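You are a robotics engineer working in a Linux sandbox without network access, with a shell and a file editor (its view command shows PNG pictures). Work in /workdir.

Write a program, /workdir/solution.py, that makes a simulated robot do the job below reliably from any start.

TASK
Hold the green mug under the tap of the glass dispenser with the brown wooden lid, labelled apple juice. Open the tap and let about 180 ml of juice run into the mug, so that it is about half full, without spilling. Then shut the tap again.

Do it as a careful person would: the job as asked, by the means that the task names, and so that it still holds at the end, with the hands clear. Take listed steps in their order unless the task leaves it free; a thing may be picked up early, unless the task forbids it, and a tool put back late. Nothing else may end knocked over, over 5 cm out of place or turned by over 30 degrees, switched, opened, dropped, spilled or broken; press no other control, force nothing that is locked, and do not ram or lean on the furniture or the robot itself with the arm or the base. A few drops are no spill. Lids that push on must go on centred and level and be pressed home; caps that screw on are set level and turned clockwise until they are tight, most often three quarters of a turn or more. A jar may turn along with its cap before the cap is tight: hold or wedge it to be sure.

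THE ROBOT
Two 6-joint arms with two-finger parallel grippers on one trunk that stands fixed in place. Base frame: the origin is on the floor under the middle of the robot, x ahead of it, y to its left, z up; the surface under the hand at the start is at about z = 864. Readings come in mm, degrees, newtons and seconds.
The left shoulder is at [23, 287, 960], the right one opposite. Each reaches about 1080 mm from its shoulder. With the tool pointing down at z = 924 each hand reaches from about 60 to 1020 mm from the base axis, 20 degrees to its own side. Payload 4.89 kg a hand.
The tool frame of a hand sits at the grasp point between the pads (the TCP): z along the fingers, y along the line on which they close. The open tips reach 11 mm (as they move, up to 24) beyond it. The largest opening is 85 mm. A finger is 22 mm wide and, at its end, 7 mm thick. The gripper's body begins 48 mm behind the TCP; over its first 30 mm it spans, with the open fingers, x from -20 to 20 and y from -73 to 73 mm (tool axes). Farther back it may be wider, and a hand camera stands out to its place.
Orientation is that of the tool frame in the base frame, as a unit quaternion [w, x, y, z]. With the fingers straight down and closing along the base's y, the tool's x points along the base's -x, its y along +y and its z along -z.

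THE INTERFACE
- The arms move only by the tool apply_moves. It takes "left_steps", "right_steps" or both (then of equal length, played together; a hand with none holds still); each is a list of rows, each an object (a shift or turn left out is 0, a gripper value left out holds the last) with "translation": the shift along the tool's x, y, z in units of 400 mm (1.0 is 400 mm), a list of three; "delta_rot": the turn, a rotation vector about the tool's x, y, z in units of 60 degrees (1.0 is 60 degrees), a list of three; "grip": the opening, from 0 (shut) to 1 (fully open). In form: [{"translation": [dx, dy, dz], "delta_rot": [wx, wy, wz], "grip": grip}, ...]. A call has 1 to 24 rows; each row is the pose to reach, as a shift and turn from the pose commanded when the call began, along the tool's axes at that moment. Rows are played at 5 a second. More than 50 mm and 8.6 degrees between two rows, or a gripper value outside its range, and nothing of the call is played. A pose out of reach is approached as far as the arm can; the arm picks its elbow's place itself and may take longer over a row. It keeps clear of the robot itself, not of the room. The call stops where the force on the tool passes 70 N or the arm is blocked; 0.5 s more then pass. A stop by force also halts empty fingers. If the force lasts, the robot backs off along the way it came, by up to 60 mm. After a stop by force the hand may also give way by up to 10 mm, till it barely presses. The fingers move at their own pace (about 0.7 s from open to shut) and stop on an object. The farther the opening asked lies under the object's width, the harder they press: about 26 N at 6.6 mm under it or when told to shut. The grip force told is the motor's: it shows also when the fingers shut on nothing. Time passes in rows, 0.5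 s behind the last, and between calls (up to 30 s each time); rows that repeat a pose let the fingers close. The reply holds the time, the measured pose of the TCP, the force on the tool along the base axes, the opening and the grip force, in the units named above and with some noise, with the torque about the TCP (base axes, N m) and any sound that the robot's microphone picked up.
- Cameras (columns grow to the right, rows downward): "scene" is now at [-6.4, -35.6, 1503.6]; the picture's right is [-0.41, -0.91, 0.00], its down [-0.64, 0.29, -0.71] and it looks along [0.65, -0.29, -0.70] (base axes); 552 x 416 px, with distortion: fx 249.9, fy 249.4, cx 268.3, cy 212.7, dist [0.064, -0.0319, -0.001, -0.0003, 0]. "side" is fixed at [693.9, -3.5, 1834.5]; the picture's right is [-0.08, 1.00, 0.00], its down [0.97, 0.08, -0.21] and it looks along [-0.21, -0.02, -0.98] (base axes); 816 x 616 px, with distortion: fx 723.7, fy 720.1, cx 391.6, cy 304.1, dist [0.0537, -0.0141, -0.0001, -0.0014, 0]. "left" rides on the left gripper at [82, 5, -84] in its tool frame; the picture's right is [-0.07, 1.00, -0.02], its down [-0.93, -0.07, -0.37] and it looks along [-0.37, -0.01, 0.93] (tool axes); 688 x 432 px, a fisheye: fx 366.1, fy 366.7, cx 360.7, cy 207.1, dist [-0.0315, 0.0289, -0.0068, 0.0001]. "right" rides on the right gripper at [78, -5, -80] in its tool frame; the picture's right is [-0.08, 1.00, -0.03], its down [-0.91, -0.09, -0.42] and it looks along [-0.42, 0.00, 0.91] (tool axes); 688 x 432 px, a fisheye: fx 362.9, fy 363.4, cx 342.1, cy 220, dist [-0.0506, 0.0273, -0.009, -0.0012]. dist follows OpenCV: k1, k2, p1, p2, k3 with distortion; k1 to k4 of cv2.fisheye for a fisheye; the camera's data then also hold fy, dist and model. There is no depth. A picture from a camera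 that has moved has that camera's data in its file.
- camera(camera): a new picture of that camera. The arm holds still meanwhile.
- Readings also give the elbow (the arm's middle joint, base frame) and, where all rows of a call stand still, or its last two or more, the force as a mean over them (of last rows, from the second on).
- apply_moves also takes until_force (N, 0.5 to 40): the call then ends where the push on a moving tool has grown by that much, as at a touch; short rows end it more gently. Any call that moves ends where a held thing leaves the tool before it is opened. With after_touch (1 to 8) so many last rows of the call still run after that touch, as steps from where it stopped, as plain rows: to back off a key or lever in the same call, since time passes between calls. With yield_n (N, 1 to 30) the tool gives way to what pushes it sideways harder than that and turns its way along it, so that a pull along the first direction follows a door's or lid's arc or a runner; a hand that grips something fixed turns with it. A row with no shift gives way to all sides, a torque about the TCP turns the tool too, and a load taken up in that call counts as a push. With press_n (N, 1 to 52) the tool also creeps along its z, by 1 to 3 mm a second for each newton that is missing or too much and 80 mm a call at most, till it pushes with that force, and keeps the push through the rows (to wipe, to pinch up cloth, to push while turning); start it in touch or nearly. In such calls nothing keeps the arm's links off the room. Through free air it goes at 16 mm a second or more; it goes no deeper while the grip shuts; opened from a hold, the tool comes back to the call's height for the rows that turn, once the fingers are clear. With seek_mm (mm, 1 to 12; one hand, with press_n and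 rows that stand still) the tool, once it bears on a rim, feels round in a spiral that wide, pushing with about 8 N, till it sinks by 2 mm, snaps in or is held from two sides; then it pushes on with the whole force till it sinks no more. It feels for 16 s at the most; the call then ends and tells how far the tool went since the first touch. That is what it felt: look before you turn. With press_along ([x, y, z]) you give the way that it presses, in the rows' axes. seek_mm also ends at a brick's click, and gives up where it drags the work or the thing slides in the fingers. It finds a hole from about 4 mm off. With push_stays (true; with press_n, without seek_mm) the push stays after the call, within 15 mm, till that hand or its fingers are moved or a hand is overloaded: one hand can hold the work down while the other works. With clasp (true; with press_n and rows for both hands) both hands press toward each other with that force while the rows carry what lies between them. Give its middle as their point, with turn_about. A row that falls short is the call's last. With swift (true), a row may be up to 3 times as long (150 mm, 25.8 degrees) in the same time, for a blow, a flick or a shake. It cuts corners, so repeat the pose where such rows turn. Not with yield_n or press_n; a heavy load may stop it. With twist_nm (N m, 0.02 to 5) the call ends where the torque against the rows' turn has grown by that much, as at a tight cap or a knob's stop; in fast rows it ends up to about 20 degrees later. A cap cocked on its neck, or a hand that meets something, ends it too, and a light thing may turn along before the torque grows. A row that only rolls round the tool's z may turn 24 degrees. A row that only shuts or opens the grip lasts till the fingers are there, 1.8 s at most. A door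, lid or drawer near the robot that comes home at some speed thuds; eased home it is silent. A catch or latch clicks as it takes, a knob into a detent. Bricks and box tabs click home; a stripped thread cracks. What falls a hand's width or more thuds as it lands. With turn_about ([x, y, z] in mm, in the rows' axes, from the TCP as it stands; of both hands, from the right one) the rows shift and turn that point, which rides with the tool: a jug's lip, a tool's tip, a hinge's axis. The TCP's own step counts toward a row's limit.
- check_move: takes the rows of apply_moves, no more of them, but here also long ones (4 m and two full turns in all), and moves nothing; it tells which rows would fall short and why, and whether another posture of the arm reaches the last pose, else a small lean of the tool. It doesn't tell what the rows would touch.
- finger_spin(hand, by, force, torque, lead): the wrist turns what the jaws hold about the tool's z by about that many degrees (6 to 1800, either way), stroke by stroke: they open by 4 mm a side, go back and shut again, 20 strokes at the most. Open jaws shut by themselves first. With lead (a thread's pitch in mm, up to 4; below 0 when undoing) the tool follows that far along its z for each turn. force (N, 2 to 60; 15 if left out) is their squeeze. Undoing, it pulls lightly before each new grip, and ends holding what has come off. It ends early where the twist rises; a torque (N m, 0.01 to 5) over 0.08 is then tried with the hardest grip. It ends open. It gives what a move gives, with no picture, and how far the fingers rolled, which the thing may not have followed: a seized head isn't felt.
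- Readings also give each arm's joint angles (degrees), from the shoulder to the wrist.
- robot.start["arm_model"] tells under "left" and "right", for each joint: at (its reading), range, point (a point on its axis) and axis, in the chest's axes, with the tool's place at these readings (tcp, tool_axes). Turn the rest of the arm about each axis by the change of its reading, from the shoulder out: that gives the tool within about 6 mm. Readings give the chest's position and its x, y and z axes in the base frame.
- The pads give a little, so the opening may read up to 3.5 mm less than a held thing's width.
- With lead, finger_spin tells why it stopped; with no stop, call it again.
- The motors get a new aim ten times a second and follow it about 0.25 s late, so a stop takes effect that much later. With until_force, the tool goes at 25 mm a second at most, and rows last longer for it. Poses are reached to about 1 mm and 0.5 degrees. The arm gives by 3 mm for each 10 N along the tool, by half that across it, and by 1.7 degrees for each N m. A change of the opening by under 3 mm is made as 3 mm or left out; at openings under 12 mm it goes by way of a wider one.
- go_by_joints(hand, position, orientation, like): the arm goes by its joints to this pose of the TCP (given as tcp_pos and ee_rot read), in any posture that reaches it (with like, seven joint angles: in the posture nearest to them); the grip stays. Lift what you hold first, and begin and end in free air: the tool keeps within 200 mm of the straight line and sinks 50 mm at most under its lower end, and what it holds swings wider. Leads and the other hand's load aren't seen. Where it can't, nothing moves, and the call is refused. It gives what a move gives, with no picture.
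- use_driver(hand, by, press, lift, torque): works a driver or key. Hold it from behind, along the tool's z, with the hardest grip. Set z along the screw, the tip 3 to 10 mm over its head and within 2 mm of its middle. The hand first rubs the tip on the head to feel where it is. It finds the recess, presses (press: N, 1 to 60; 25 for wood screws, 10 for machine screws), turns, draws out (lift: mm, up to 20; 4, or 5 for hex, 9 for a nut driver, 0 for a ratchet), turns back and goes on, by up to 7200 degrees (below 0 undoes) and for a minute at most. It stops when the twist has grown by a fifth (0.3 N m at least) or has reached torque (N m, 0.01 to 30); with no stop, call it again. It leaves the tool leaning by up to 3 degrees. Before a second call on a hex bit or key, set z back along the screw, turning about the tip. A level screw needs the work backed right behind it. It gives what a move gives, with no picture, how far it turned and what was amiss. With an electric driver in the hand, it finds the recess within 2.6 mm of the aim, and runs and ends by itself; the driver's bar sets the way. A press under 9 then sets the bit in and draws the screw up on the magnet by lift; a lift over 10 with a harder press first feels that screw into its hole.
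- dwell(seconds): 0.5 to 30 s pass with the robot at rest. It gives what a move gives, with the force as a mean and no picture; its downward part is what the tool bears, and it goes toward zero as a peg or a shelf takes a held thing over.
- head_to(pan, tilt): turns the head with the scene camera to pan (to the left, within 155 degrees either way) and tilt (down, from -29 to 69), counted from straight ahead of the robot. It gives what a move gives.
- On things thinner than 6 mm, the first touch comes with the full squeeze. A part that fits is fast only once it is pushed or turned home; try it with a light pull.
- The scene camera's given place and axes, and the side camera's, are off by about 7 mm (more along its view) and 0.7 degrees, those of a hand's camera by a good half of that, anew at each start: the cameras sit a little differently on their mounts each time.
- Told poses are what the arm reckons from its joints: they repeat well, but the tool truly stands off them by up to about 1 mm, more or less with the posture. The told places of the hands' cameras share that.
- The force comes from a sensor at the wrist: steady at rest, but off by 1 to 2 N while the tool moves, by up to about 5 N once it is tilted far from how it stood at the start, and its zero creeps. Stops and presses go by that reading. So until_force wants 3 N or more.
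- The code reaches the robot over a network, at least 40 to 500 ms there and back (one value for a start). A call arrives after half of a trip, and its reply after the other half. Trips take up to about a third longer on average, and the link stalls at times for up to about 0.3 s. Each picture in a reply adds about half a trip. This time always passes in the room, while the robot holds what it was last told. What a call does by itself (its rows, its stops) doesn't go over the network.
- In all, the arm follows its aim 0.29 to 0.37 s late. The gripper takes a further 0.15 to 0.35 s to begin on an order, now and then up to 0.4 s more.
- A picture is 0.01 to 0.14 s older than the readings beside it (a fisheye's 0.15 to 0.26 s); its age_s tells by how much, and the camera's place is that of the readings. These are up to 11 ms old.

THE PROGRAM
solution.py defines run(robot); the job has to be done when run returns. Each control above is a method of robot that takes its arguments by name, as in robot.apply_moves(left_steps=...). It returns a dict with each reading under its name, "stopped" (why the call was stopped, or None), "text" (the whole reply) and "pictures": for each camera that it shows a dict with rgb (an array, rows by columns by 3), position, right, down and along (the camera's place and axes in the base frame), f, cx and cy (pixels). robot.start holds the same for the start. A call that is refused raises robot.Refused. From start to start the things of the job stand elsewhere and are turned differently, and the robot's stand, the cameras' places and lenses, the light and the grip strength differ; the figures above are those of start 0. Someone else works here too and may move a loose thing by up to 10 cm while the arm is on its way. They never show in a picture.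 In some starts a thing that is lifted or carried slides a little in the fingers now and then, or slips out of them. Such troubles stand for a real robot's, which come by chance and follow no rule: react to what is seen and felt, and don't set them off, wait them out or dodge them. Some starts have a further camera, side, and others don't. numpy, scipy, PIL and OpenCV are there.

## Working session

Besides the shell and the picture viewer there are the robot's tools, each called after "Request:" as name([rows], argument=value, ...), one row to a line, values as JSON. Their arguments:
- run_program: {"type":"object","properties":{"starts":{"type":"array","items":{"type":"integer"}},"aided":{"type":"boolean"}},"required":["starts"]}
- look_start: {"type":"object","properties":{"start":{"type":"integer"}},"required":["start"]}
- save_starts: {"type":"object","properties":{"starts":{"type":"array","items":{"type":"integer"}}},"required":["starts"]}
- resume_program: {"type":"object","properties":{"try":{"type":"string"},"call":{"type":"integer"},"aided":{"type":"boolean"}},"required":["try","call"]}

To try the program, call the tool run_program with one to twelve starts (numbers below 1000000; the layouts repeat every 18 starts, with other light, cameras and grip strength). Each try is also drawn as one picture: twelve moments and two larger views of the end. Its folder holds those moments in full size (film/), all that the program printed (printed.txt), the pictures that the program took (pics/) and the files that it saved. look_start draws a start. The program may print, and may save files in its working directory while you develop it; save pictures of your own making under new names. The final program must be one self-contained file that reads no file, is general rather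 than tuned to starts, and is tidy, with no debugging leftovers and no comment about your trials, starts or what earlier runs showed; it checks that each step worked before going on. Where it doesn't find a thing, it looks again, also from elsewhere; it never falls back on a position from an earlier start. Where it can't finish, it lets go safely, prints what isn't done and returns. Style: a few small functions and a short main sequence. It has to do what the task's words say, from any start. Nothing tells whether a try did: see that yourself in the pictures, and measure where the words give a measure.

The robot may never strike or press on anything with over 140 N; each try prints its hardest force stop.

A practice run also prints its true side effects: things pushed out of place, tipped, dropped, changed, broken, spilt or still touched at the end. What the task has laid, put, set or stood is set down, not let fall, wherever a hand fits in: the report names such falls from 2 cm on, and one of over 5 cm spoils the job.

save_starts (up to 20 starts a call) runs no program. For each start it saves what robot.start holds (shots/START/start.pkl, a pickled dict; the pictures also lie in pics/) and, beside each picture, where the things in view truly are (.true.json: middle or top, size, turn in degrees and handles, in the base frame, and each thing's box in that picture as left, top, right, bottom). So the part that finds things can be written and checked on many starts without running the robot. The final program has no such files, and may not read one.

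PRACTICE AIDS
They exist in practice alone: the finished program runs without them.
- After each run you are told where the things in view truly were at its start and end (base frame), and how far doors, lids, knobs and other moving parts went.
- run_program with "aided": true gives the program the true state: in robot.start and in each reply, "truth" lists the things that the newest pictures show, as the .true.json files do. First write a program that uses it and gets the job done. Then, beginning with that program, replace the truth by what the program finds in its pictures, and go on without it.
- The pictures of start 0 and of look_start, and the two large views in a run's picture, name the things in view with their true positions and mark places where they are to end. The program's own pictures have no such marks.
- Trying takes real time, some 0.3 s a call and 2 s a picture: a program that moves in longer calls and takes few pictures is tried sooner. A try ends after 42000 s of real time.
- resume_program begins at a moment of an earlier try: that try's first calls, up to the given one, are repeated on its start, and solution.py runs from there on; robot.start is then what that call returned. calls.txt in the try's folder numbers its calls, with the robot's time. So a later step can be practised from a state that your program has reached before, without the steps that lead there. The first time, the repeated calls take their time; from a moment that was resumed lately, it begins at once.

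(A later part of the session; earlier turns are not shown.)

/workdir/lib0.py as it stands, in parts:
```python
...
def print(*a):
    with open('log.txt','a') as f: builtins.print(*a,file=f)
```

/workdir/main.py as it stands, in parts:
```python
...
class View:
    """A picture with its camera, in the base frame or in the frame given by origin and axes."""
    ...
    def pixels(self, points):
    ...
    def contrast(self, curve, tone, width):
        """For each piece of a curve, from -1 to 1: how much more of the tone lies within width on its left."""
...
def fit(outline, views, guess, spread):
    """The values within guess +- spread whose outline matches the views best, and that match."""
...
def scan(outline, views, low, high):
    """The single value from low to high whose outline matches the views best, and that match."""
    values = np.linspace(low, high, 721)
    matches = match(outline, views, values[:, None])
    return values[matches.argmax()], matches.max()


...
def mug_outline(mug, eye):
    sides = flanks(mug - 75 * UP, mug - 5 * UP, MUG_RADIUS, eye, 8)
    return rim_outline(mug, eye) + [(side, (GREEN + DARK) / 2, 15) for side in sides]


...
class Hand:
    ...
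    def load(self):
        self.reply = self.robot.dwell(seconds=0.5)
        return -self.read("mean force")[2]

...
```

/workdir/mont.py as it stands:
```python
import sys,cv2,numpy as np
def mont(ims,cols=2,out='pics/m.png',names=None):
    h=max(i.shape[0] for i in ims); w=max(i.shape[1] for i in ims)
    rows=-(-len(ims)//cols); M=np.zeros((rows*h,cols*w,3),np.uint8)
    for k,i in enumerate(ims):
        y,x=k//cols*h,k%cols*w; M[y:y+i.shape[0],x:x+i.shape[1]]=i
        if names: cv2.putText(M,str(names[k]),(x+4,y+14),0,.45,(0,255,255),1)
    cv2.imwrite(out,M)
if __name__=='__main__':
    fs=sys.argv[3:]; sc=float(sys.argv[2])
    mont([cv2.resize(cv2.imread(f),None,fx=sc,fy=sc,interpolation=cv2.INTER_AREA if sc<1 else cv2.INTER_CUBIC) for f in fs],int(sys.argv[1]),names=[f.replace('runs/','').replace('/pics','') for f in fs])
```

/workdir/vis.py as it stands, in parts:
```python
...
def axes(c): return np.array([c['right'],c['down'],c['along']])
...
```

Request:
run_program(starts=[300,301,302,303,304,305,306,307,308,309,310,311])

```text
start 300: the program ran to its end; ended at 143 s after 74 calls; force stops 0; side effects: none; picture: runs/027_start300/film.png
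truly, at the start (base frame, mm): mug middle [437.0, -208.0, 911.0], turned 145.0 degrees; juice dispenser lid middle [675.0, -253.0, 1237.0], turned -120.0 degrees; juice dispenser tap middle [584.0, -201.0, 1072.0], turned to 0.0 degrees (shut 0.0, open 60.0); water filter tap middle [600.0, 138.0, 1072.0], turned to 0.0 degrees (shut 0.0, open 60.0); juice dispenser middle [652.0, -240.0, 1045.0], turned -120.0 degrees; filter upper tank middle [703.0, 99.0, 1196.0], turned -111.0 degrees; juice glass middle [402.0, 15.0, 915.0], turned -172.0 degrees; granola dispenser crank middle [625.0, -605.0, 1059.0], turned to 0.0 degrees (shut 0.0, open 360.0); mini cherry jam middle [430.0, -409.0, 891.0], turned -74.0 degrees; granola dispenser lid middle [700.0, -611.0, 1367.0], turned -95.0 degrees; mini cherry jam middle [379.0, -407.0, 891.0], turned -74.0 degrees; juice glass middle [385.0, -84.0, 915.0], turned -174.0 degrees; mini apricot jam middle [428.0, -481.0, 891.0], turned -108.0 degrees; water jug middle [440.0, 228.0, 950.0], turned -145.0 degrees; mini apricot jam middle [378.0, -479.0, 891.0], turned -90.0 degrees; water filter middle [677.0, 109.0, 1005.0], turned -111.0 degrees
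truly, at the end (base frame, mm): mug middle [552.0, -166.0, 911.0], turned 136.0 degrees; juice dispenser lid middle [674.0, -252.0, 1237.0], turned -118.0 degrees; juice dispenser tap middle [584.0, -202.0, 1072.0], turned to 0.0 degrees (shut 0.0, open 60.0); water filter tap middle [600.0, 138.0, 1072.0], turned to 0.0 degrees (shut 0.0, open 60.0); water jug middle [437.0, 236.0, 950.0], turned -147.0 degrees; juice dispenser middle [653.0, -239.0, 1045.0], turned -119.0 degrees; filter upper tank middle [703.0, 99.0, 1196.0], turned -111.0 degrees; granola dispenser lid middle [700.0, -611.0, 1367.0], turned -95.0 degrees; mini cherry jam middle [375.0, -409.0, 891.0], turned -73.0 degrees; mini cherry jam middle [426.0, -410.0, 891.0], turned -73.0 degrees; coffee mill lid middle [817.0, 313.0, 1227.0], turned -95.0 degrees
truly, parts that move: juice dispenser tap turns from 0 (shut) to 60 (open) degrees: 0 at the start, 0 to 26.7 on the way, 0 at the end; water filter tap turns from 0 (shut) to 60 (open) degrees: 0 at the start, 0 to 0 on the way, 0 at the end; granola dispenser crank turns from 0 (shut) to 360 (open) degrees: 0 at the start, 0 to 0 on the way, 0 at the end; maple syrup pump slides from 0 (shut) to 13 (open) mm: -0 at the start, -0 to -0 on the way, -0 at the end; buffet top drawer slides from 0 (shut) to 380 (open) mm: -0 at the start, -0 to -0 on the way, -0 at the end
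Done: about 166 ml are in the mug, the tap is shut.

start 301: the program ran to its end; ended at 150 s after 83 calls; force stops 0; side effects: none; picture: runs/027_start301/film.png
truly, at the start (base frame, mm): mug middle [454.0, 94.0, 898.0], turned 130.0 degrees; filter upper tank middle [671.0, 345.0, 1183.0], turned -131.0 degrees; water filter tap middle [587.0, 417.0, 1059.0], turned to 0.0 degrees (shut 0.0, open 60.0); granola dispenser crank middle [702.0, -310.0, 1046.0], turned to 0.0 degrees (shut 0.0, open 360.0); water filter middle [650.0, 363.0, 991.0], turned -131.0 degrees; granola dispenser lid middle [777.0, -305.0, 1354.0], turned -86.0 degrees; juice glass middle [380.0, 312.0, 902.0], turned -134.0 degrees; juice dispenser tap middle [610.0, 43.0, 1059.0], turned to 0.0 degrees (shut 0.0, open 60.0); juice glass middle [388.0, 204.0, 902.0], turned -133.0 degrees; water jug middle [396.0, 486.0, 937.0], turned -136.0 degrees; mini apricot jam middle [504.0, -272.0, 877.0], turned -64.0 degrees; mini apricot jam middle [467.0, -305.0, 877.0], turned -47.0 degrees; mini honey middle [551.0, -323.0, 877.0], turned -60.0 degrees; juice dispenser lid middle [715.0, 43.0, 1224.0], turned -90.0 degrees; mini honey middle [512.0, -357.0, 877.0], turned -22.0 degrees; mini cherry jam middle [456.0, -218.0, 877.0], turned -30.0 degrees
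truly, at the end (base frame, mm): mug middle [579.0, 45.0, 898.0], turned 99.0 degrees; filter upper tank middle [671.0, 345.0, 1183.0], turned -131.0 degrees; water filter tap middle [587.0, 417.0, 1059.0], turned to 0.0 degrees (shut 0.0, open 60.0); granola dispenser lid middle [777.0, -305.0, 1354.0], turned -86.0 degrees; water filter middle [650.0, 363.0, 991.0], turned -131.0 degrees; granola dispenser crank middle [702.0, -310.0, 1046.0], turned to 0.0 degrees (shut 0.0, open 360.0); juice glass middle [380.0, 312.0, 902.0], turned -134.0 degrees; water jug middle [396.0, 486.0, 937.0], turned -136.0 degrees; juice glass middle [388.0, 204.0, 902.0], turned -133.0 degrees; juice dispenser tap middle [609.0, 43.0, 1059.0], turned to 0.0 degrees (shut 0.0, open 60.0); juice dispenser lid middle [712.0, 42.0, 1224.0], turned -90.0 degrees; mini cherry jam middle [418.0, -252.0, 877.0], turned -30.0 degrees
truly, parts that move: water filter tap turns from 0 (shut) to 60 (open) degrees: 0 at the start, 0 to 0 on the way, 0 at the end; granola dispenser crank turns from 0 (shut) to 360 (open) degrees: 0 at the start, 0 to 0 on the way, 0 at the end; juice dispenser tap turns from 0 (shut) to 60 (open) degrees: 0 at the start, 0 to 25 on the way, 0 at the end; maple syrup pump slides from 0 (shut) to 13 (open) mm: -0 at the start, -0 to -0 on the way, -0 at the end; buffet top drawer slides from 0 (shut) to 380 (open) mm: 0 at the start, 0 to 0 on the way, 0 at the end
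Done: about 184 ml are in the mug, the tap is shut.

start 302: the program ran to its end; ended at 164 s after 91 calls; force stops 0; side effects: none; picture: runs/027_start302/film.png
truly, at the start (base frame, mm): mug middle [449.0, 20.0, 911.0], turned -52.0 degrees; granola dispenser crank middle [658.0, -338.0, 1059.0], turned to 0.0 degrees (shut 0.0, open 360.0); granola dispenser lid middle [734.0, -340.0, 1367.0], turned -92.0 degrees; juice dispenser tap middle [614.0, -32.0, 1073.0], turned to 0.0 degrees (shut 0.0, open 60.0); mini cherry jam middle [543.0, -268.0, 892.0], turned -106.0 degrees; mini cherry jam middle [501.0, -240.0, 892.0], turned -106.0 degrees; mini apricot jam middle [502.0, -328.0, 892.0], turned -141.0 degrees; mini apricot jam middle [461.0, -300.0, 892.0], turned -123.0 degrees; maple syrup pump middle [775.0, -106.0, 1042.0], slid to -0.0 (shut 0.0, open 13.0); juice dispenser lid middle [686.0, 45.0, 1237.0], turned -43.0 degrees; mini honey middle [464.0, -386.0, 892.0], turned -137.0 degrees; mini honey middle [421.0, -356.0, 892.0], turned -99.0 degrees; jam tray middle [472.0, -349.0, 875.0], turned -124.0 degrees; corn flakes dispenser crank middle [651.0, -588.0, 1059.0], turned to 0.0 degrees (shut 0.0, open 360.0); juice dispenser middle [667.0, 25.0, 1045.0], turned -43.0 degrees; mini plum jam middle [426.0, -445.0, 892.0], turned -110.0 degrees
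truly, at the end (base frame, mm): mug middle [578.0, -57.0, 911.0], turned -108.0 degrees; water filter tap middle [633.0, 322.0, 1073.0], turned to 0.0 degrees (shut 0.0, open 60.0); granola dispenser lid middle [734.0, -340.0, 1367.0], turned -92.0 degrees; granola dispenser crank middle [658.0, -338.0, 1059.0], turned to 0.0 degrees (shut 0.0, open 360.0); filter upper tank middle [742.0, 327.0, 1196.0], turned -87.0 degrees; juice glass middle [396.0, 329.0, 915.0], turned -133.0 degrees; juice dispenser lid middle [684.0, 43.0, 1237.0], turned -43.0 degrees; juice glass middle [412.0, 238.0, 915.0], turned -157.0 degrees; mini honey middle [421.0, -356.0, 892.0], turned -99.0 degrees; mini apricot jam middle [461.0, -300.0, 892.0], turned -123.0 degrees; mini plum jam middle [384.0, -416.0, 892.0], turned -123.0 degrees; corn flakes dispenser lid middle [727.0, -590.0, 1367.0], turned -92.0 degrees; mini honey middle [464.0, -386.0, 892.0], turned -137.0 degrees; juice dispenser tap middle [613.0, -32.0, 1073.0], turned to 0.0 degrees (shut 0.0, open 60.0); mini apricot jam middle [502.0, -328.0, 892.0], turned -141.0 degrees; mini plum jam middle [426.0, -445.0, 892.0], turned -110.0 degrees
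truly, parts that move: granola dispenser crank turns from 0 (shut) to 360 (open) degrees: 0 at the start, 0 to 0 on the way, 0 at the end; juice dispenser tap turns from 0 (shut) to 60 (open) degrees: 0 at the start, 0 to 25.8 on the way, 0 at the end; maple syrup pump slides from 0 (shut) to 13 (open) mm: -0 at the start, -0 to -0 on the way, -0 at the end; corn flakes dispenser crank turns from 0 (shut) to 360 (open) degrees: 0 at the start, 0 to 0 on the way, 0 at the end; water filter tap turns from 0 (shut) to 60 (open) degrees: 0 at the start, 0 to 0 on the way, 0 at the end; buffet top drawer slides from 0 (shut) to 380 (open) mm: 29.7 at the start, 29.7 to 29.7 on the way, 29.7 at the end
Done: about 176 ml are in the mug, the tap is shut.

start 303: the program ran to its end; ended at 237 s after 108 calls; force stops 0; side effects: none; picture: runs/027_start303/film.png
truly, at the start (base frame, mm): mug middle [432.0, 151.0, 907.0], turned 6.0 degrees; juice dispenser lid middle [650.0, 304.0, 1233.0], turned -28.0 degrees; juice dispenser tap middle [601.0, 211.0, 1069.0], turned to 0.0 degrees (shut 0.0, open 60.0); granola dispenser crank middle [658.0, -76.0, 1055.0], turned to 0.0 degrees (shut 0.0, open 360.0); juice dispenser middle [638.0, 280.0, 1041.0], turned -28.0 degrees; granola dispenser lid middle [734.0, -71.0, 1363.0], turned -87.0 degrees; mini cherry jam middle [410.0, 22.0, 887.0], turned -50.0 degrees; mini cherry jam middle [363.0, 4.0, 887.0], turned -51.0 degrees; mini apricot jam middle [437.0, -45.0, 887.0], turned -85.0 degrees; mini apricot jam middle [390.0, -63.0, 887.0], turned -67.0 degrees; water filter tap middle [510.0, 570.0, 1069.0], turned to 0.0 degrees (shut 0.0, open 60.0); juice glass middle [403.0, 369.0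, 911.0], turned 151.0 degrees; mini honey middle [414.0, -127.0, 887.0], turned -43.0 degrees; mini honey middle [463.0, -109.0, 887.0], turned -81.0 degrees; jam tray middle [437.0, -81.0, 871.0], turned -68.0 degrees; filter upper tank middle [617.0, 595.0, 1192.0], turned -77.0 degrees
truly, at the end (base frame, mm): mug middle [432.0, 151.0, 907.0], turned 6.0 degrees; juice dispenser lid middle [650.0, 304.0, 1233.0], turned -28.0 degrees; juice dispenser tap middle [601.0, 211.0, 1069.0], turned to 0.0 degrees (shut 0.0, open 60.0); corn flakes dispenser lid middle [748.0, -321.0, 1363.0], turned -87.0 degrees; juice dispenser middle [638.0, 280.0, 1041.0], turned -28.0 degrees; water filter tap middle [510.0, 570.0, 1069.0], turned to 0.0 degrees (shut 0.0, open 60.0); filter upper tank middle [617.0, 595.0, 1192.0], turned -77.0 degrees; corn flakes dispenser crank middle [673.0, -325.0, 1055.0], turned to 0.0 degrees (shut 0.0, open 360.0); juice glass middle [403.0, 369.0, 911.0], turned 151.0 degrees; granola dispenser lid middle [734.0, -71.0, 1363.0], turned -87.0 degrees; cereal bowl middle [452.0, -389.0, 892.0], turned -177.0 degrees; juice glass middle [398.0, 480.0, 911.0], turned -168.0 degrees
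truly, parts that move: juice dispenser tap turns from 0 (shut) to 60 (open) degrees: 0 at the start, 0 to 0 on the way, 0 at the end; granola dispenser crank turns from 0 (shut) to 360 (open) degrees: 0 at the start, 0 to 0 on the way, 0 at the end; water filter tap turns from 0 (shut) to 60 (open) degrees: 0 at the start, 0 to 0 on the way, 0 at the end; corn flakes dispenser crank turns from 0 (shut) to 360 (open) degrees: 0 at the start, 0 to 0 on the way, 0 at the end; maple syrup pump slides from 0 (shut) to 13 (open) mm: -0 at the start, -0 to -0 on the way, -0 at the end
Setback: the mug could not be measured.
Setback: the mug could not be measured.
Setback: the mug could not be measured.
Not done: no juice is in the mug.

start 304: the program ran to its end; ended at 153 s after 74 calls; force stops 0; side effects: none; picture: runs/027_start304/film.png
truly, at the start (base frame, mm): mug middle [908.0, -24.0, 899.0], turned -141.0 degrees; water jug middle [586.0, 363.0, 938.0], turned -99.0 degrees; juice glass middle [689.0, 146.0, 903.0], turned -168.0 degrees
truly, at the end (base frame, mm): mug middle [984.0, 165.0, 899.0], turned -89.0 degrees; water jug middle [586.0, 363.0, 938.0], turned -99.0 degrees
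truly, parts that move: water filter tap turns from 0 (shut) to 60 (open) degrees: 0 at the start, 0 to 0 on the way, 0 at the end; juice dispenser tap turns from 0 (shut) to 60 (open) degrees: 0 at the start, 0 to 24.3 on the way, 0 at the end; maple syrup pump slides from 0 (shut) to 13 (open) mm: -0 at the start, -0 to -0 on the way, -0 at the end; buffet top drawer slides from 0 (shut) to 380 (open) mm: 0 at the start, 0 to 0 on the way, 0 at the end
Done: about 173 ml are in the mug, the tap is shut.

start 305: the program ran to its end; ended at 147 s after 85 calls; force stops 0; side effects: none; picture: runs/027_start305/film.png
truly, at the start (base frame, mm): mug middle [359.0, -46.0, 900.0], turned 117.0 degrees; granola dispenser crank middle [698.0, -356.0, 1048.0], turned to 0.0 degrees (shut 0.0, open 360.0); juice dispenser lid middle [699.0, -23.0, 1226.0], turned -105.0 degrees; juice dispenser tap middle [598.0, 5.0, 1062.0], turned to 0.0 degrees (shut 0.0, open 60.0); juice dispenser middle [674.0, -16.0, 1034.0], turned -105.0 degrees; mini cherry jam middle [466.0, -243.0, 880.0], turned -43.0 degrees; mini apricot jam middle [501.0, -306.0, 880.0], turned -77.0 degrees; mini cherry jam middle [421.0, -268.0, 880.0], turned -43.0 degrees; water filter tap middle [575.0, 305.0, 1062.0], turned to 0.0 degrees (shut 0.0, open 60.0); mini apricot jam middle [457.0, -330.0, 880.0], turned -60.0 degrees; filter upper tank middle [671.0, 252.0, 1185.0], turned -119.0 degrees; maple syrup pump middle [801.0, -159.0, 1031.0], slid to -0.0 (shut 0.0, open 13.0); mini honey middle [535.0, -366.0, 880.0], turned -73.0 degrees; mini honey middle [489.0, -391.0, 880.0], turned -35.0 degrees; jam tray middle [506.0, -342.0, 864.0], turned -61.0 degrees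; mini plum jam middle [571.0, -426.0, 880.0], turned -47.0 degrees
truly, at the end (base frame, mm): mug middle [579.0, 9.0, 900.0], turned 40.0 degrees; water filter tap middle [575.0, 305.0, 1062.0], turned to 0.0 degrees (shut 0.0, open 60.0); filter upper tank middle [671.0, 252.0, 1185.0], turned -119.0 degrees; granola dispenser lid middle [774.0, -353.0, 1356.0], turned -87.0 degrees; water filter middle [647.0, 265.0, 994.0], turned -119.0 degrees; water jug middle [408.0, 446.0, 940.0], turned -137.0 degrees; granola dispenser crank middle [698.0, -356.0, 1048.0], turned to 0.0 degrees (shut 0.0, open 360.0); juice dispenser lid middle [696.0, -23.0, 1226.0], turned -103.0 degrees; mini cherry jam middle [421.0, -268.0, 880.0], turned -43.0 degrees; mini apricot jam middle [457.0, -330.0, 880.0], turned -60.0 degrees
truly, parts that move: granola dispenser crank turns from 0 (shut) to 360 (open) degrees: 0 at the start, 0 to 0 on the way, 0 at the end; juice dispenser tap turns from 0 (shut) to 60 (open) degrees: 0 at the start, 0 to 24 on the way, 0 at the end; water filter tap turns from 0 (shut) to 60 (open) degrees: 0 at the start, 0 to 0 on the way, 0 at the end; maple syrup pump slides from 0 (shut) to 13 (open) mm: -0 at the start, -0 to -0 on the way, -0 at the end; buffet top drawer slides from 0 (shut) to 380 (open) mm: 0 at the start, 0 to 0 on the way, 0 at the end
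Done: about 183 ml are in the mug, the tap is shut.

start 306: the program ran to its end; ended at 121 s after 69 calls; force stops 0; side effects: none; picture: runs/027_start306/film.png
truly, at the start (base frame, mm): mug middle [612.0, -56.0, 910.0], turned -85.0 degrees; juice glass middle [545.0, 73.0, 914.0], turned -129.0 degrees; juice glass middle [544.0, 180.0, 914.0], turned -150.0 degrees; filter upper tank middle [799.0, 209.0, 1195.0], turned -123.0 degrees; juice dispenser tap middle [756.0, -58.0, 1072.0], turned to 0.0 degrees (shut 0.0, open 60.0); water jug middle [566.0, 357.0, 950.0], turned -138.0 degrees; water filter middle [775.0, 224.0, 1004.0], turned -123.0 degrees; juice dispenser lid middle [842.0, -118.0, 1236.0], turned -125.0 degrees
truly, at the end (base frame, mm): mug middle [720.0, -60.0, 910.0], turned -112.0 degrees; water filter tap middle [706.0, 268.0, 1072.0], turned to 0.0 degrees (shut 0.0, open 60.0); water jug middle [566.0, 357.0, 950.0], turned -138.0 degrees
truly, parts that move: juice dispenser tap turns from 0 (shut) to 60 (open) degrees: 0 at the start, 0 to 25.4 on the way, 0 at the end; water filter tap turns from 0 (shut) to 60 (open) degrees: 0 at the start, 0 to 0 on the way, 0 at the end; maple syrup pump slides from 0 (shut) to 13 (open) mm: -0 at the start, -0 to -0 on the way, -0 at the end; granola dispenser crank turns from 0 (shut) to 360 (open) degrees: 0 at the start, 0 to 0 on the way, 0 at the end; buffet top drawer slides from 0 (shut) to 380 (open) mm: 0 at the start, 0 to 0 on the way, 0 at the end
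Done: about 184 ml are in the mug, the tap is shut.

start 307: the program ran to its end; ended at 120 s after 70 calls; force stops 0; side effects: none; picture: runs/027_start307/film.png
truly, at the start (base frame, mm): mug middle [546.0, -29.0, 897.0], turned 12.0 degrees; filter upper tank middle [700.0, 198.0, 1182.0], turned -148.0 degrees; juice dispenser tap middle [640.0, -49.0, 1059.0], turned to 0.0 degrees (shut 0.0, open 60.0); water filter tap middle [641.0, 291.0, 1059.0], turned to 0.0 degrees (shut 0.0, open 60.0); water filter middle [685.0, 222.0, 991.0], turned -148.0 degrees; juice glass middle [474.0, 155.0, 901.0], turned 148.0 degrees; juice dispenser lid middle [745.0, -61.0, 1223.0], turned -97.0 degrees; juice glass middle [461.0, 250.0, 901.0], turned 178.0 degrees; juice dispenser middle [718.0, -58.0, 1031.0], turned -97.0 degrees; mini cherry jam middle [448.0, -286.0, 877.0], turned -66.0 degrees; mini cherry jam middle [498.0, -280.0, 877.0], turned -65.0 degrees; granola dispenser crank middle [691.0, -414.0, 1045.0], turned to 0.0 degrees (shut 0.0, open 360.0); mini apricot jam middle [457.0, -357.0, 877.0], turned -82.0 degrees; mini apricot jam middle [506.0, -352.0, 877.0], turned -100.0 degrees; granola dispenser lid middle [766.0, -420.0, 1353.0], turned -94.0 degrees; mini honey middle [463.0, -426.0, 877.0], turned -58.0 degrees
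truly, at the end (base frame, mm): mug middle [619.0, -50.0, 897.0], turned 42.0 degrees; water filter tap middle [641.0, 291.0, 1059.0], turned to 0.0 degrees (shut 0.0, open 60.0); filter upper tank middle [700.0, 198.0, 1182.0], turned -148.0 degrees; granola dispenser lid middle [766.0, -420.0, 1353.0], turned -94.0 degrees; granola dispenser crank middle [691.0, -414.0, 1045.0], turned to 0.0 degrees (shut 0.0, open 360.0); water jug middle [503.0, 418.0, 937.0], turned -144.0 degrees; juice glass middle [461.0, 250.0, 901.0], turned 178.0 degrees
truly, parts that move: juice dispenser tap turns from 0 (shut) to 60 (open) degrees: 0 at the start, 0 to 25.4 on the way, 0 at the end; water filter tap turns from 0 (shut) to 60 (open) degrees: 0 at the start, 0 to 0 on the way, 0 at the end; granola dispenser crank turns from 0 (shut) to 360 (open) degrees: 0 at the start, 0 to 0 on the way, 0 at the end; maple syrup pump slides from 0 (shut) to 13 (open) mm: -0 at the start, -0 to -0 on the way, -0 at the end; buffet top drawer slides from 0 (shut) to 380 (open) mm: 0 at the start, 0 to 0 on the way, 0 at the end
Done: about 170 ml are in the mug, the tap is shut.

start 308: the program ran to its end; ended at 149 s after 91 calls; force stops 0; side effects: none; picture: runs/027_start308/film.png
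truly, at the start (base frame, mm): mug middle [475.0, -92.0, 898.0], turned -21.0 degrees; water filter tap middle [536.0, 234.0, 1059.0], turned to 0.0 degrees (shut 0.0, open 60.0); filter upper tank middle [645.0, 240.0, 1183.0], turned -87.0 degrees; water filter middle [618.0, 238.0, 992.0], turned -87.0 degrees; juice dispenser tap middle [579.0, -46.0, 1059.0], turned to 0.0 degrees (shut 0.0, open 60.0); juice dispenser lid middle [684.0, -42.0, 1224.0], turned -88.0 degrees; juice glass middle [377.0, 185.0, 902.0], turned -140.0 degrees; juice dispenser middle [657.0, -43.0, 1032.0], turned -88.0 degrees; granola dispenser lid middle [742.0, -392.0, 1354.0], turned -90.0 degrees; juice glass middle [379.0, 291.0, 902.0], turned -124.0 degrees; granola dispenser crank middle [667.0, -392.0, 1046.0], turned to 0.0 degrees (shut 0.0, open 360.0); water jug middle [407.0, 420.0, 937.0], turned -140.0 degrees; mini cherry jam middle [428.0, -219.0, 877.0], turned -86.0 degrees; mini apricot jam middle [412.0, -289.0, 877.0], turned -103.0 degrees; mini cherry jam middle [478.0, -231.0, 877.0], turned -86.0 degrees; mini apricot jam middle [460.0, -301.0, 877.0], turned -120.0 degrees
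truly, at the end (base frame, mm): mug middle [548.0, -72.0, 898.0], turned -72.0 degrees; water filter tap middle [536.0, 234.0, 1059.0], turned to 0.0 degrees (shut 0.0, open 60.0); filter upper tank middle [645.0, 240.0, 1183.0], turned -87.0 degrees; granola dispenser lid middle [742.0, -392.0, 1354.0], turned -90.0 degrees; granola dispenser crank middle [667.0, -392.0, 1046.0], turned to 0.0 degrees (shut 0.0, open 360.0); water filter middle [618.0, 238.0, 992.0], turned -87.0 degrees; water jug middle [407.0, 420.0, 937.0], turned -140.0 degrees; juice dispenser lid middle [681.0, -44.0, 1224.0], turned -87.0 degrees; juice dispenser tap middle [578.0, -49.0, 1059.0], turned to 0.0 degrees (shut 0.0, open 60.0); juice glass middle [379.0, 291.0, 902.0], turned -124.0 degrees; mini honey middle [394.0, -355.0, 877.0], turned -78.0 degrees; mini apricot jam middle [412.0, -289.0, 877.0], turned -103.0 degrees; juice glass middle [377.0, 185.0, 902.0], turned -140.0 degrees
truly, parts that move: water filter tap turns from 0 (shut) to 60 (open) degrees: 0 at the start, 0 to 0 on the way, 0 at the end; juice dispenser tap turns from 0 (shut) to 60 (open) degrees: 0 at the start, 0 to 20.3 on the way, 0 at the end; granola dispenser crank turns from 0 (shut) to 360 (open) degrees: 0 at the start, 0 to 0 on the way, 0 at the end; maple syrup pump slides from 0 (shut) to 13 (open) mm: -0 at the start, -0 to -0 on the way, -0 at the end; buffet top drawer slides from 0 (shut) to 380 (open) mm: 0 at the start, 0 to 0 on the way, 0 at the end
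Done: about 170 ml are in the mug, the tap is shut.

start 309: the program ran to its end; ended at 152 s after 66 calls; force stops 0; side effects: none; picture: runs/027_start309/film.png
truly, at the start (base frame, mm): mug middle [661.0, 62.0, 898.0], turned -135.0 degrees
truly, at the end (base frame, mm): mug middle [852.0, 171.0, 898.0], turned -169.0 degrees
truly, parts that move: water filter tap turns from 0 (shut) to 60 (open) degrees: 0 at the start, 0 to 0 on the way, 0 at the end; juice dispenser tap turns from 0 (shut) to 60 (open) degrees: 0 at the start, 0 to 26.8 on the way, 0 at the end; maple syrup pump slides from 0 (shut) to 13 (open) mm: -0 at the start, -0 to -0 on the way, -0 at the end; granola dispenser crank turns from 0 (shut) to 360 (open) degrees: 0 at the start, 0 to 0 on the way, 0 at the end; buffet top drawer slides from 0 (shut) to 380 (open) mm: 0 at the start, 0 to 0 on the way, 0 at the end
Done: about 184 ml are in the mug, the tap is shut.

start 310: the program ran to its end; ended at 152 s after 85 calls; force stops 0; side effects: none; picture: runs/027_start310/film.png
truly, at the start (base frame, mm): mug middle [619.0, -255.0, 898.0], turned 13.0 degrees
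truly, at the end (base frame, mm): mug middle [840.0, -202.0, 898.0], turned 51.0 degrees
truly, parts that move: water filter tap turns from 0 (shut) to 60 (open) degrees: 0 at the start, 0 to 0 on the way, 0 at the end; juice dispenser tap turns from 0 (shut) to 60 (open) degrees: 0 at the start, 0 to 24.8 on the way, 0 at the end; maple syrup pump slides from 0 (shut) to 13 (open) mm: -0 at the start, -0 to -0 on the way, -0 at the end; granola dispenser crank turns from 0 (shut) to 360 (open) degrees: 0 at the start, 0 to 0 on the way, 0 at the end; buffet top drawer slides from 0 (shut) to 380 (open) mm: 75 at the start, 75 to 75 on the way, 75 at the end
Done: about 186 ml are in the mug, the tap is shut.

start 311: the program ran to its end; ended at 136 s after 85 calls; force stops 0; side effects: none; picture: runs/027_start311/film.png
truly, at the start (base frame, mm): mug middle [386.0, -12.0, 912.0], turned 18.0 degrees; juice dispenser lid middle [613.0, -27.0, 1238.0], turned -132.0 degrees; granola dispenser crank middle [560.0, -362.0, 1060.0], turned to 0.0 degrees (shut 0.0, open 360.0); maple syrup pump middle [650.0, -180.0, 1043.0], slid to -0.0 (shut 0.0, open 13.0); granola dispenser lid middle [636.0, -366.0, 1368.0], turned -93.0 degrees; juice dispenser middle [593.0, -9.0, 1045.0], turned -132.0 degrees; filter upper tank middle [562.0, 306.0, 1197.0], turned -141.0 degrees; juice dispenser tap middle [535.0, 43.0, 1073.0], turned to 0.0 degrees (shut 0.0, open 60.0); maple syrup crock middle [667.0, -178.0, 937.0], turned -86.0 degrees; mini cherry jam middle [463.0, -260.0, 892.0], turned -115.0 degrees; mini cherry jam middle [426.0, -225.0, 892.0], turned -115.0 degrees; water filter tap middle [493.0, 392.0, 1073.0], turned to 0.0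 degrees (shut 0.0, open 60.0); water filter middle [545.0, 328.0, 1005.0], turned -141.0 degrees; mini apricot jam middle [413.0, -313.0, 892.0], turned -150.0 degrees; mini apricot jam middle [377.0, -278.0, 892.0], turned -132.0 degrees; juice glass middle [373.0, 120.0, 916.0], turned -153.0 degrees
truly, at the end (base frame, mm): mug middle [518.0, 55.0, 912.0], turned 27.0 degrees; filter upper tank middle [562.0, 306.0, 1197.0], turned -141.0 degrees; granola dispenser lid middle [636.0, -366.0, 1368.0], turned -93.0 degrees; water filter tap middle [493.0, 392.0, 1073.0], turned to 0.0 degrees (shut 0.0, open 60.0); granola dispenser crank middle [560.0, -362.0, 1060.0], turned to 0.0 degrees (shut 0.0, open 360.0); water filter middle [545.0, 328.0, 1005.0], turned -141.0 degrees; corn flakes dispenser lid middle [622.0, -615.0, 1368.0], turned -93.0 degrees; juice dispenser lid middle [610.0, -25.0, 1238.0], turned -132.0 degrees; juice dispenser tap middle [533.0, 44.0, 1073.0], turned to 0.0 degrees (shut 0.0, open 60.0); water jug middle [352.0, 466.0, 951.0], turned -143.0 degrees; maple syrup pump middle [650.0, -180.0, 1043.0], slid to -0.0 (shut 0.0, open 13.0); corn flakes dispenser crank middle [547.0, -611.0, 1060.0], turned to 0.0 degrees (shut 0.0, open 360.0); juice glass middle [383.0, 223.0, 916.0], turned -154.0 degrees; mini apricot jam middle [413.0, -313.0, 892.0], turned -150.0 degrees; mini apricot jam middle [377.0, -278.0, 892.0], turned -132.0 degrees; mini honey middle [367.0, -364.0, 892.0], turned -145.0 degrees
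truly, parts that move: granola dispenser crank turns from 0 (shut) to 360 (open) degrees: 0 at the start, 0 to 0 on the way, 0 at the end; maple syrup pump slides from 0 (shut) to 13 (open) mm: -0 at the start, -0 to -0 on the way, -0 at the end; juice dispenser tap turns from 0 (shut) to 60 (open) degrees: 0 at the start, 0 to 24.1 on the way, 0 at the end; water filter tap turns from 0 (shut) to 60 (open) degrees: 0 at the start, 0 to 0 on the way, 0 at the end; corn flakes dispenser crank turns from 0 (shut) to 360 (open) degrees: 0 at the start, 0 to 0 on the way, 0 at the end; buffet top drawer slides from 0 (shut) to 380 (open) mm: 0 at the start, 0 to 0 on the way, 0 at the end
Done: about 179 ml are in the mug, the tap is shut.
```

```bash
cd /workdir && ls runs/027_start303/pics/*.png | xargs -n1 basename | tr '\n' ' '; python3 mont.py 3 0.7 $(ls runs/027_start303/pics/*.png | grep -v "/000_" | sed -n 3,14p); sed -n 1,40p runs/027_start303/calls.txt | cut -c1-160
```

```text
000_left.png 000_right.png 000_scene.png 000_side.png 003_left.png 007_right.png 009_scene.png 013_right.png 017_right.png 022_left.png 026_left.png 030_left.png 034_left.png 038_left.png 042_left.png 046_left.png 050_left.png 054_scene.png 058_right.png 061_right.png 066_left.png 070_left.png 074_left.png 078_left.png 082_left.png 086_left.png 089_left.png 093_left.png 096_scene.png 100_right.png 103_right.png 108_left.png 112_left.png 115_left.png 119_left.png 122_left.png 126_left.png 129_left.png 133_left.png 1 2.4 s apply_moves
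2 3.5 s dwell
3 3.6 s camera
4 8.2 s apply_moves
5 9.3 s dwell
6 9.5 s camera
7 10.9 s head_to
8 11.1 s camera
9 19.1 s apply_moves
10 20.2 s dwell
11 20.4 s camera
12 22.8 s apply_moves
13 24.1 s dwell
14 24.3 s camera
15 29.8 s apply_moves
16 32.2 s apply_moves
17 33.3 s dwell
18 33.4 s camera
19 39.2 s apply_moves
20 40.4 s dwell
21 40.5 s camera
22 45.7 s apply_moves
23 46.9 s dwell
24 47.0 s camera
25 52.9 s apply_moves
26 54.0 s dwell
27 54.1 s camera
28 59.3 s apply_moves
29 60.5 s dwell
30 60.6 s camera
31 66.4 s apply_moves
32 67.5 s dwell
33 67.7 s camera
34 72.9 s apply_moves
35 74.0 s dwell
36 74.2 s camera
37 80.0 s apply_moves
38 81.2 s dwell
39 81.3 s camera
40 85.9 s apply_moves
```

View /workdir/pics/m.png

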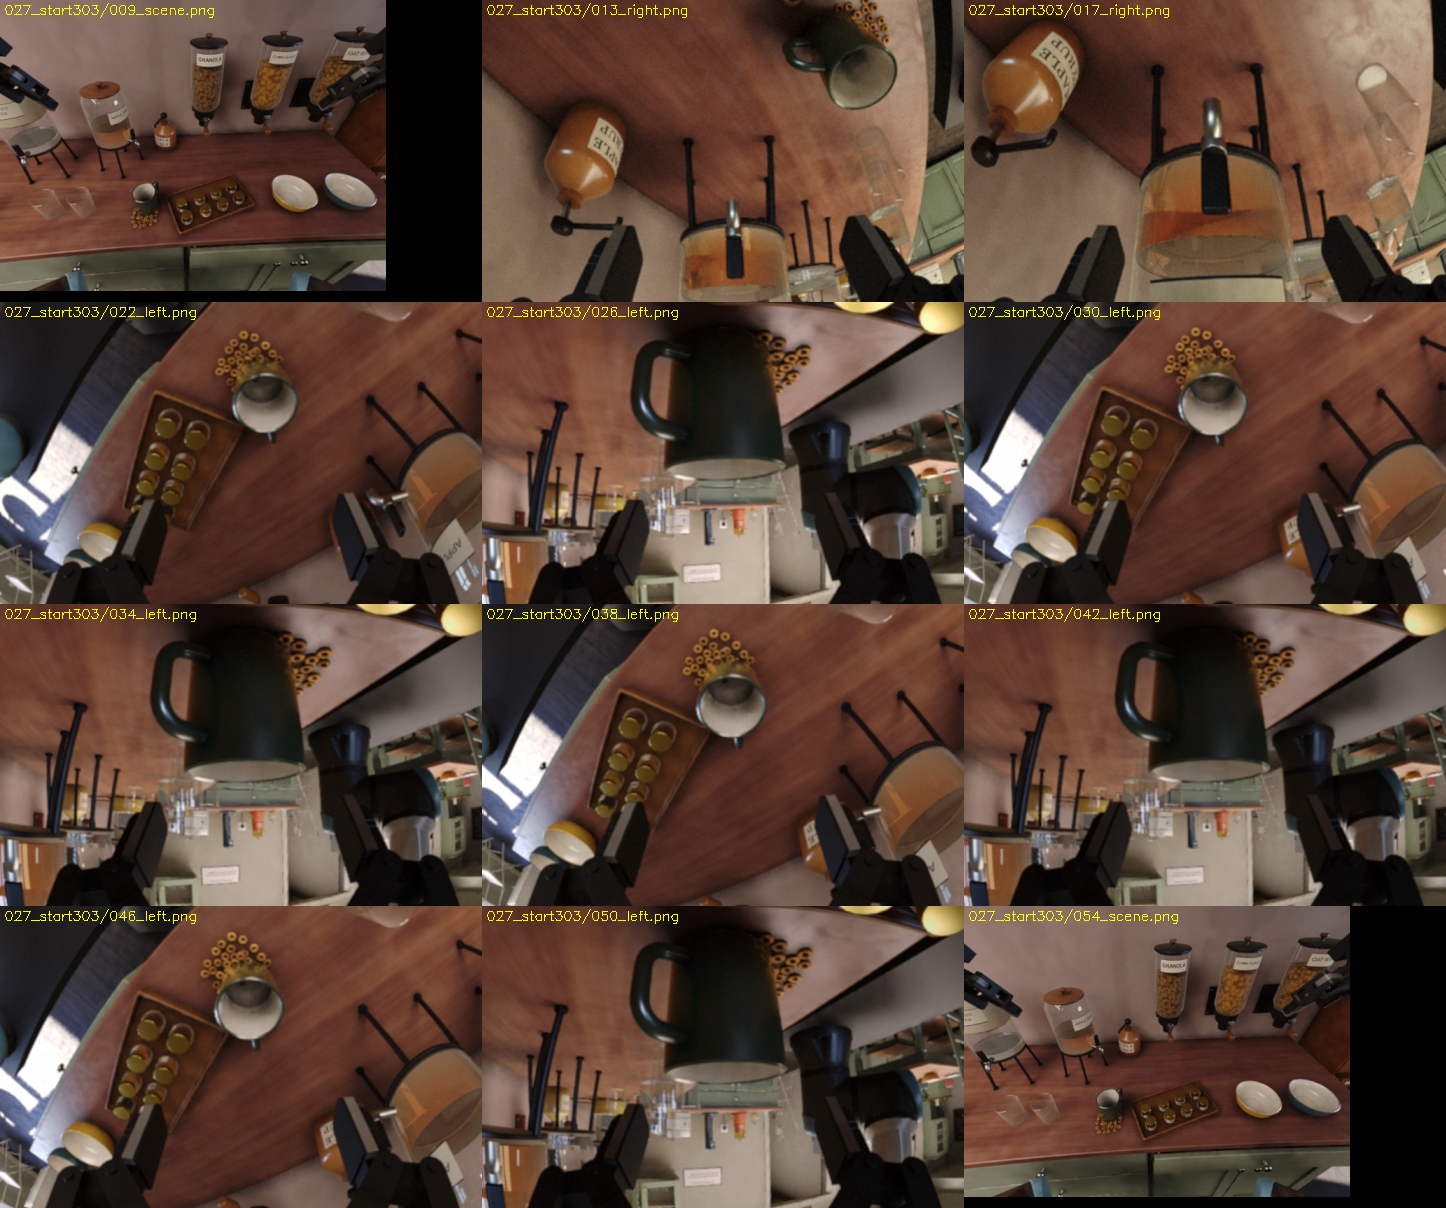

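```bash
cd /workdir && cat fv.py | head -40; cat runs/027_start303/pics/022_left.json; cat show.py
```

```text
import glob,pickle,json,cv2,numpy as np
import main as M
from show import picfile
def view_of(d,f):
    p=picfile(d,f[1]); j=json.load(open(p[:-4]+'.json')); j['rgb']=cv2.imread(p)[...,::-1].copy()
    v=M.View(j); v.eye=f[5]; return v
def dirs(*a): return sorted(sum((glob.glob(f'runs/{x}*') for x in a),[]),key=lambda d:(d[:8],int(d.split('start')[1])))
def fits(d): return pickle.load(open(d+'/fits.pkl','rb'))
{"position": [301.8, 219.5, 1257.7], "right": [0.6815, 0.7311, -0.0318], "down": [0.6163, -0.5499, 0.5637], "along": [0.3948, -0.4038, -0.8253], "f": 381.5, "cx": 334.9, "cy": 220.3, "fy": 382.1, "dist": [-0.0298, 0.0229, -0.0117, -0.001], "model": "fisheye", "age_s": 0.229}import sys,glob,pickle,cv2,numpy as np
from mont import mont
def picfile(d,n):
    ns=[int(l.split()[0]) for l in open(d+'/log.txt') if ' camera ' in l]
    return [f for f in sorted(glob.glob(d+'/pics/*.png')) if '/000_' not in f][ns.index(n)]
def overlay(d,n,fits,sc=1,gam=.7):
    im=cv2.imread(picfile(d,n)); im=cv2.resize((255*(im/255.)**gam).astype(np.uint8),None,fx=sc,fy=sc,interpolation=cv2.INTER_CUBIC if sc>1 else cv2.INTER_AREA)
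    for f in fits:
        if f[1]==n:
            for p in f[2]: cv2.polylines(im,[np.round(((p+.5)*sc-.5)*16).astype(np.int32)],False,(255,0,255) if f[0] in('juice','handle','lever') else (0,255,255),1,cv2.LINE_AA,4)
    return im
if __name__=='__main__':
    cols,sc,kind=int(sys.argv[1]),float(sys.argv[2]),sys.argv[3]; ims=[];names=[]
    for d in sys.argv[4:]:
        F=pickle.load(open(d+'/fits.pkl','rb')); k,_,i=kind.partition(':')
        ns=sorted({f[1] for f in F if k in('all',f[0])})
        for n in (ns if not i else ns[int(i):][:1]): ims.append(overlay(d,n,F,sc)); names.append(f'{d[5:]} {n}')
    mont(ims,cols,names=names)
```

```bash
cd /workdir && cat > t27.py <<'EOF'
import json,cv2,numpy as np,main as M
from functools import partial
np.set_printoptions(suppress=True,precision=2,linewidth=220)
def V(p):
    j=json.load(open(p[:-4]+'.json')); j['rgb']=cv2.imread(p)[...,::-1].copy(); return M.View(j)
if __name__=='__main__':
    d='runs/027_start303/pics/'
    ang=np.arange(-180,180,15.)
    print('true handle about',6-35); print(ang)
    for n in ('009_scene','013_right','022_left','026_left','030_left','034_left'):
        v=V(d+n+'.png'); mug,q=M.fit(M.mug_outline,[v],[419,153,952],[15,15,6])
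        h,hq=M.scan(partial(M.handle_outline,mug),[v],-180,180)
        print(n,mug,round(q,2),h,round(hq,2),'at true',M.scan(partial(M.handle_outline,mug),[v],-40,-18))
EOF
python3 t27.py
```

```text
true handle about -29
[-180. -165. -150. -135. -120. -105.  -90.  -75.  -60.  -45.  -30.  -15.    0.   15.   30.   45.   60.   75.   90.  105.  120.  135.  150.  165.]
009_scene [408.6  146.16 957.94] 0.56 -26.5 0.39 at true (np.float64(-26.25), np.float64(0.3912309529848445))
013_right [414.71 157.13 957.49] 0.31 -29.5 0.61 at true (np.float64(-29.397222222222222), np.float64(0.6067608771905613))
022_left [413.86 152.11 957.34] 0.65 -29.0 0.59 at true (np.float64(-29.15277777777778), np.float64(0.5950534416257005))
026_left [411.55 167.88 957.49] 0.21 -35.5 0.21 at true (np.float64(-35.50833333333333), np.float64(0.20730955631591072))
030_left [416.09 151.81 954.68] 0.65 -30.5 0.59 at true (np.float64(-30.43611111111111), np.float64(0.5885266758230256))
034_left [411.9  167.73 957.81] 0.21 -36.0 0.22 at true (np.float64(-35.96666666666667), np.float64(0.2252966456876979))
```

```bash
cd /workdir && cat > t28.py <<'EOF'
from t27 import *
from mont import mont
d='runs/027_start303/pics/'; ims=[]
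for n in ('022_left','026_left'):
    v=V(d+n+'.png'); print(v.eye, v.axes[2]); im=cv2.imread(d+n+'.png'); im=(255*(im/255.)**.6).astype(np.uint8)
    mug,q=M.fit(M.mug_outline,[v],[419,153,952],[40,40,20]); print(mug,q)
    for m,c in (([418.7,153.6,952.],(0,255,255)),(mug,(255,0,255))):
        for e in M.mug_outline(np.array(m)[None,None],v.eye):
            cv2.polylines(im,[np.round(v.pixels(e[0]).reshape(-1,2)*16).astype(np.int32)],False,c,1,cv2.LINE_AA,4); print('  ',v.contrast(*e).mean().round(2),end='')
        print()
    ims.append(im)
mont(ims,2,names=['a','b'])
EOF
python3 t28.py; cat runs/027_start303/pics/000_left.json; echo; cat start0/pics/000_left.json
```

```text
[ 301.8  219.5 1257.7] [ 0.39 -0.4  -0.83]
[413.51 152.22 958.08] 0.6479687364910295
   0.6   0.3   0.21   0.51
   0.7   0.74   0.38   0.6
[487.5  -5.  987.7] [-0.36  0.9  -0.25]
[394.62 191.89 968.35] 0.24787845715736678
   -0.05   -0.05   0.26   0.38
   0.05   0.43   0.3   0.33
{"position": [296.0, 285.6, 1374.9], "right": [0.0578, 0.9975, -0.0402], "down": [0.8709, -0.0306, 0.4906], "along": [0.4881, -0.0634, -0.8705], "f": 381.5, "cx": 334.9, "cy": 220.3, "fy": 382.1, "dist": [-0.0298, 0.0229, -0.0117, -0.001], "model": "fisheye", "age_s": 0.228}
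{"position": [358.8, 180.9, 1320.2], "right": [0.0663, 0.9976, 0.0205], "down": [0.9275, -0.0692, 0.3675], "along": [0.368, -0.0054, -0.9298], "f": 366.1, "cx": 360.7, "cy": 207.1, "fy": 366.7, "dist": [-0.0315, 0.0289, -0.0068, 0.0001], "model": "fisheye", "age_s": 0.216}
```

View /workdir/pics/m.png

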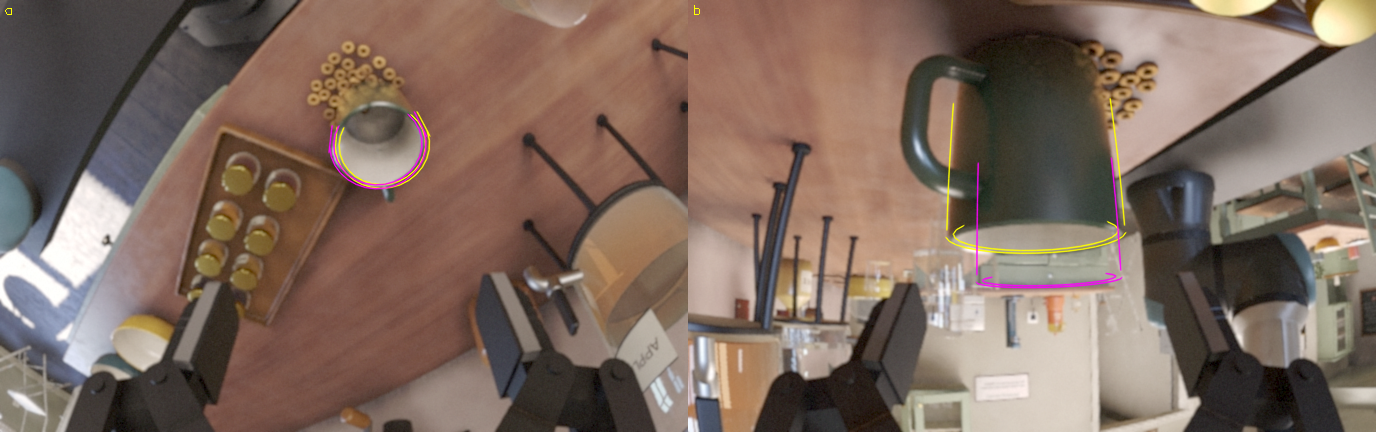

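```bash
cd /workdir && grep -h "fit[0-9]* mug .*\] 0.* \[" runs/019*/log.txt runs/02*/log.txt | awk '{print $NF}' | tr -d ']' | sort -n | tr '\n' ' '; python3 mont.py 3 0.85 $(ls runs/027_start300/film/*.png | sed -n '2,10p')
```

```text
-0.14 -0.08 -0.04 -0.04 -0.02 0.02 0.04 0.06 0.07 0.1 0.11 0.21 0.22 0.26 0.26 0.27 0.27 0.27 0.27 0.28 0.28 0.29 0.29 0.29 0.29 0.29 0.29 0.3 0.3 0.31 0.31 0.32 0.32 0.34 0.34 0.36 0.36 0.36 0.38 0.38 0.38 0.39 0.39 0.39 0.39 0.41 0.42 0.43 0.43 0.43 0.43 0.44 0.45 0.45 0.45 0.46 0.46 0.47 0.47 0.47 0.48 0.49 0.49 0.5 0.5 0.51 0.51 0.52 0.52 0.52 0.52 0.53 0.53 0.54 0.54 0.54 0.54 0.54 0.55 0.57 0.58 0.58 0.58 0.6 0.61 0.61 0.62 
```

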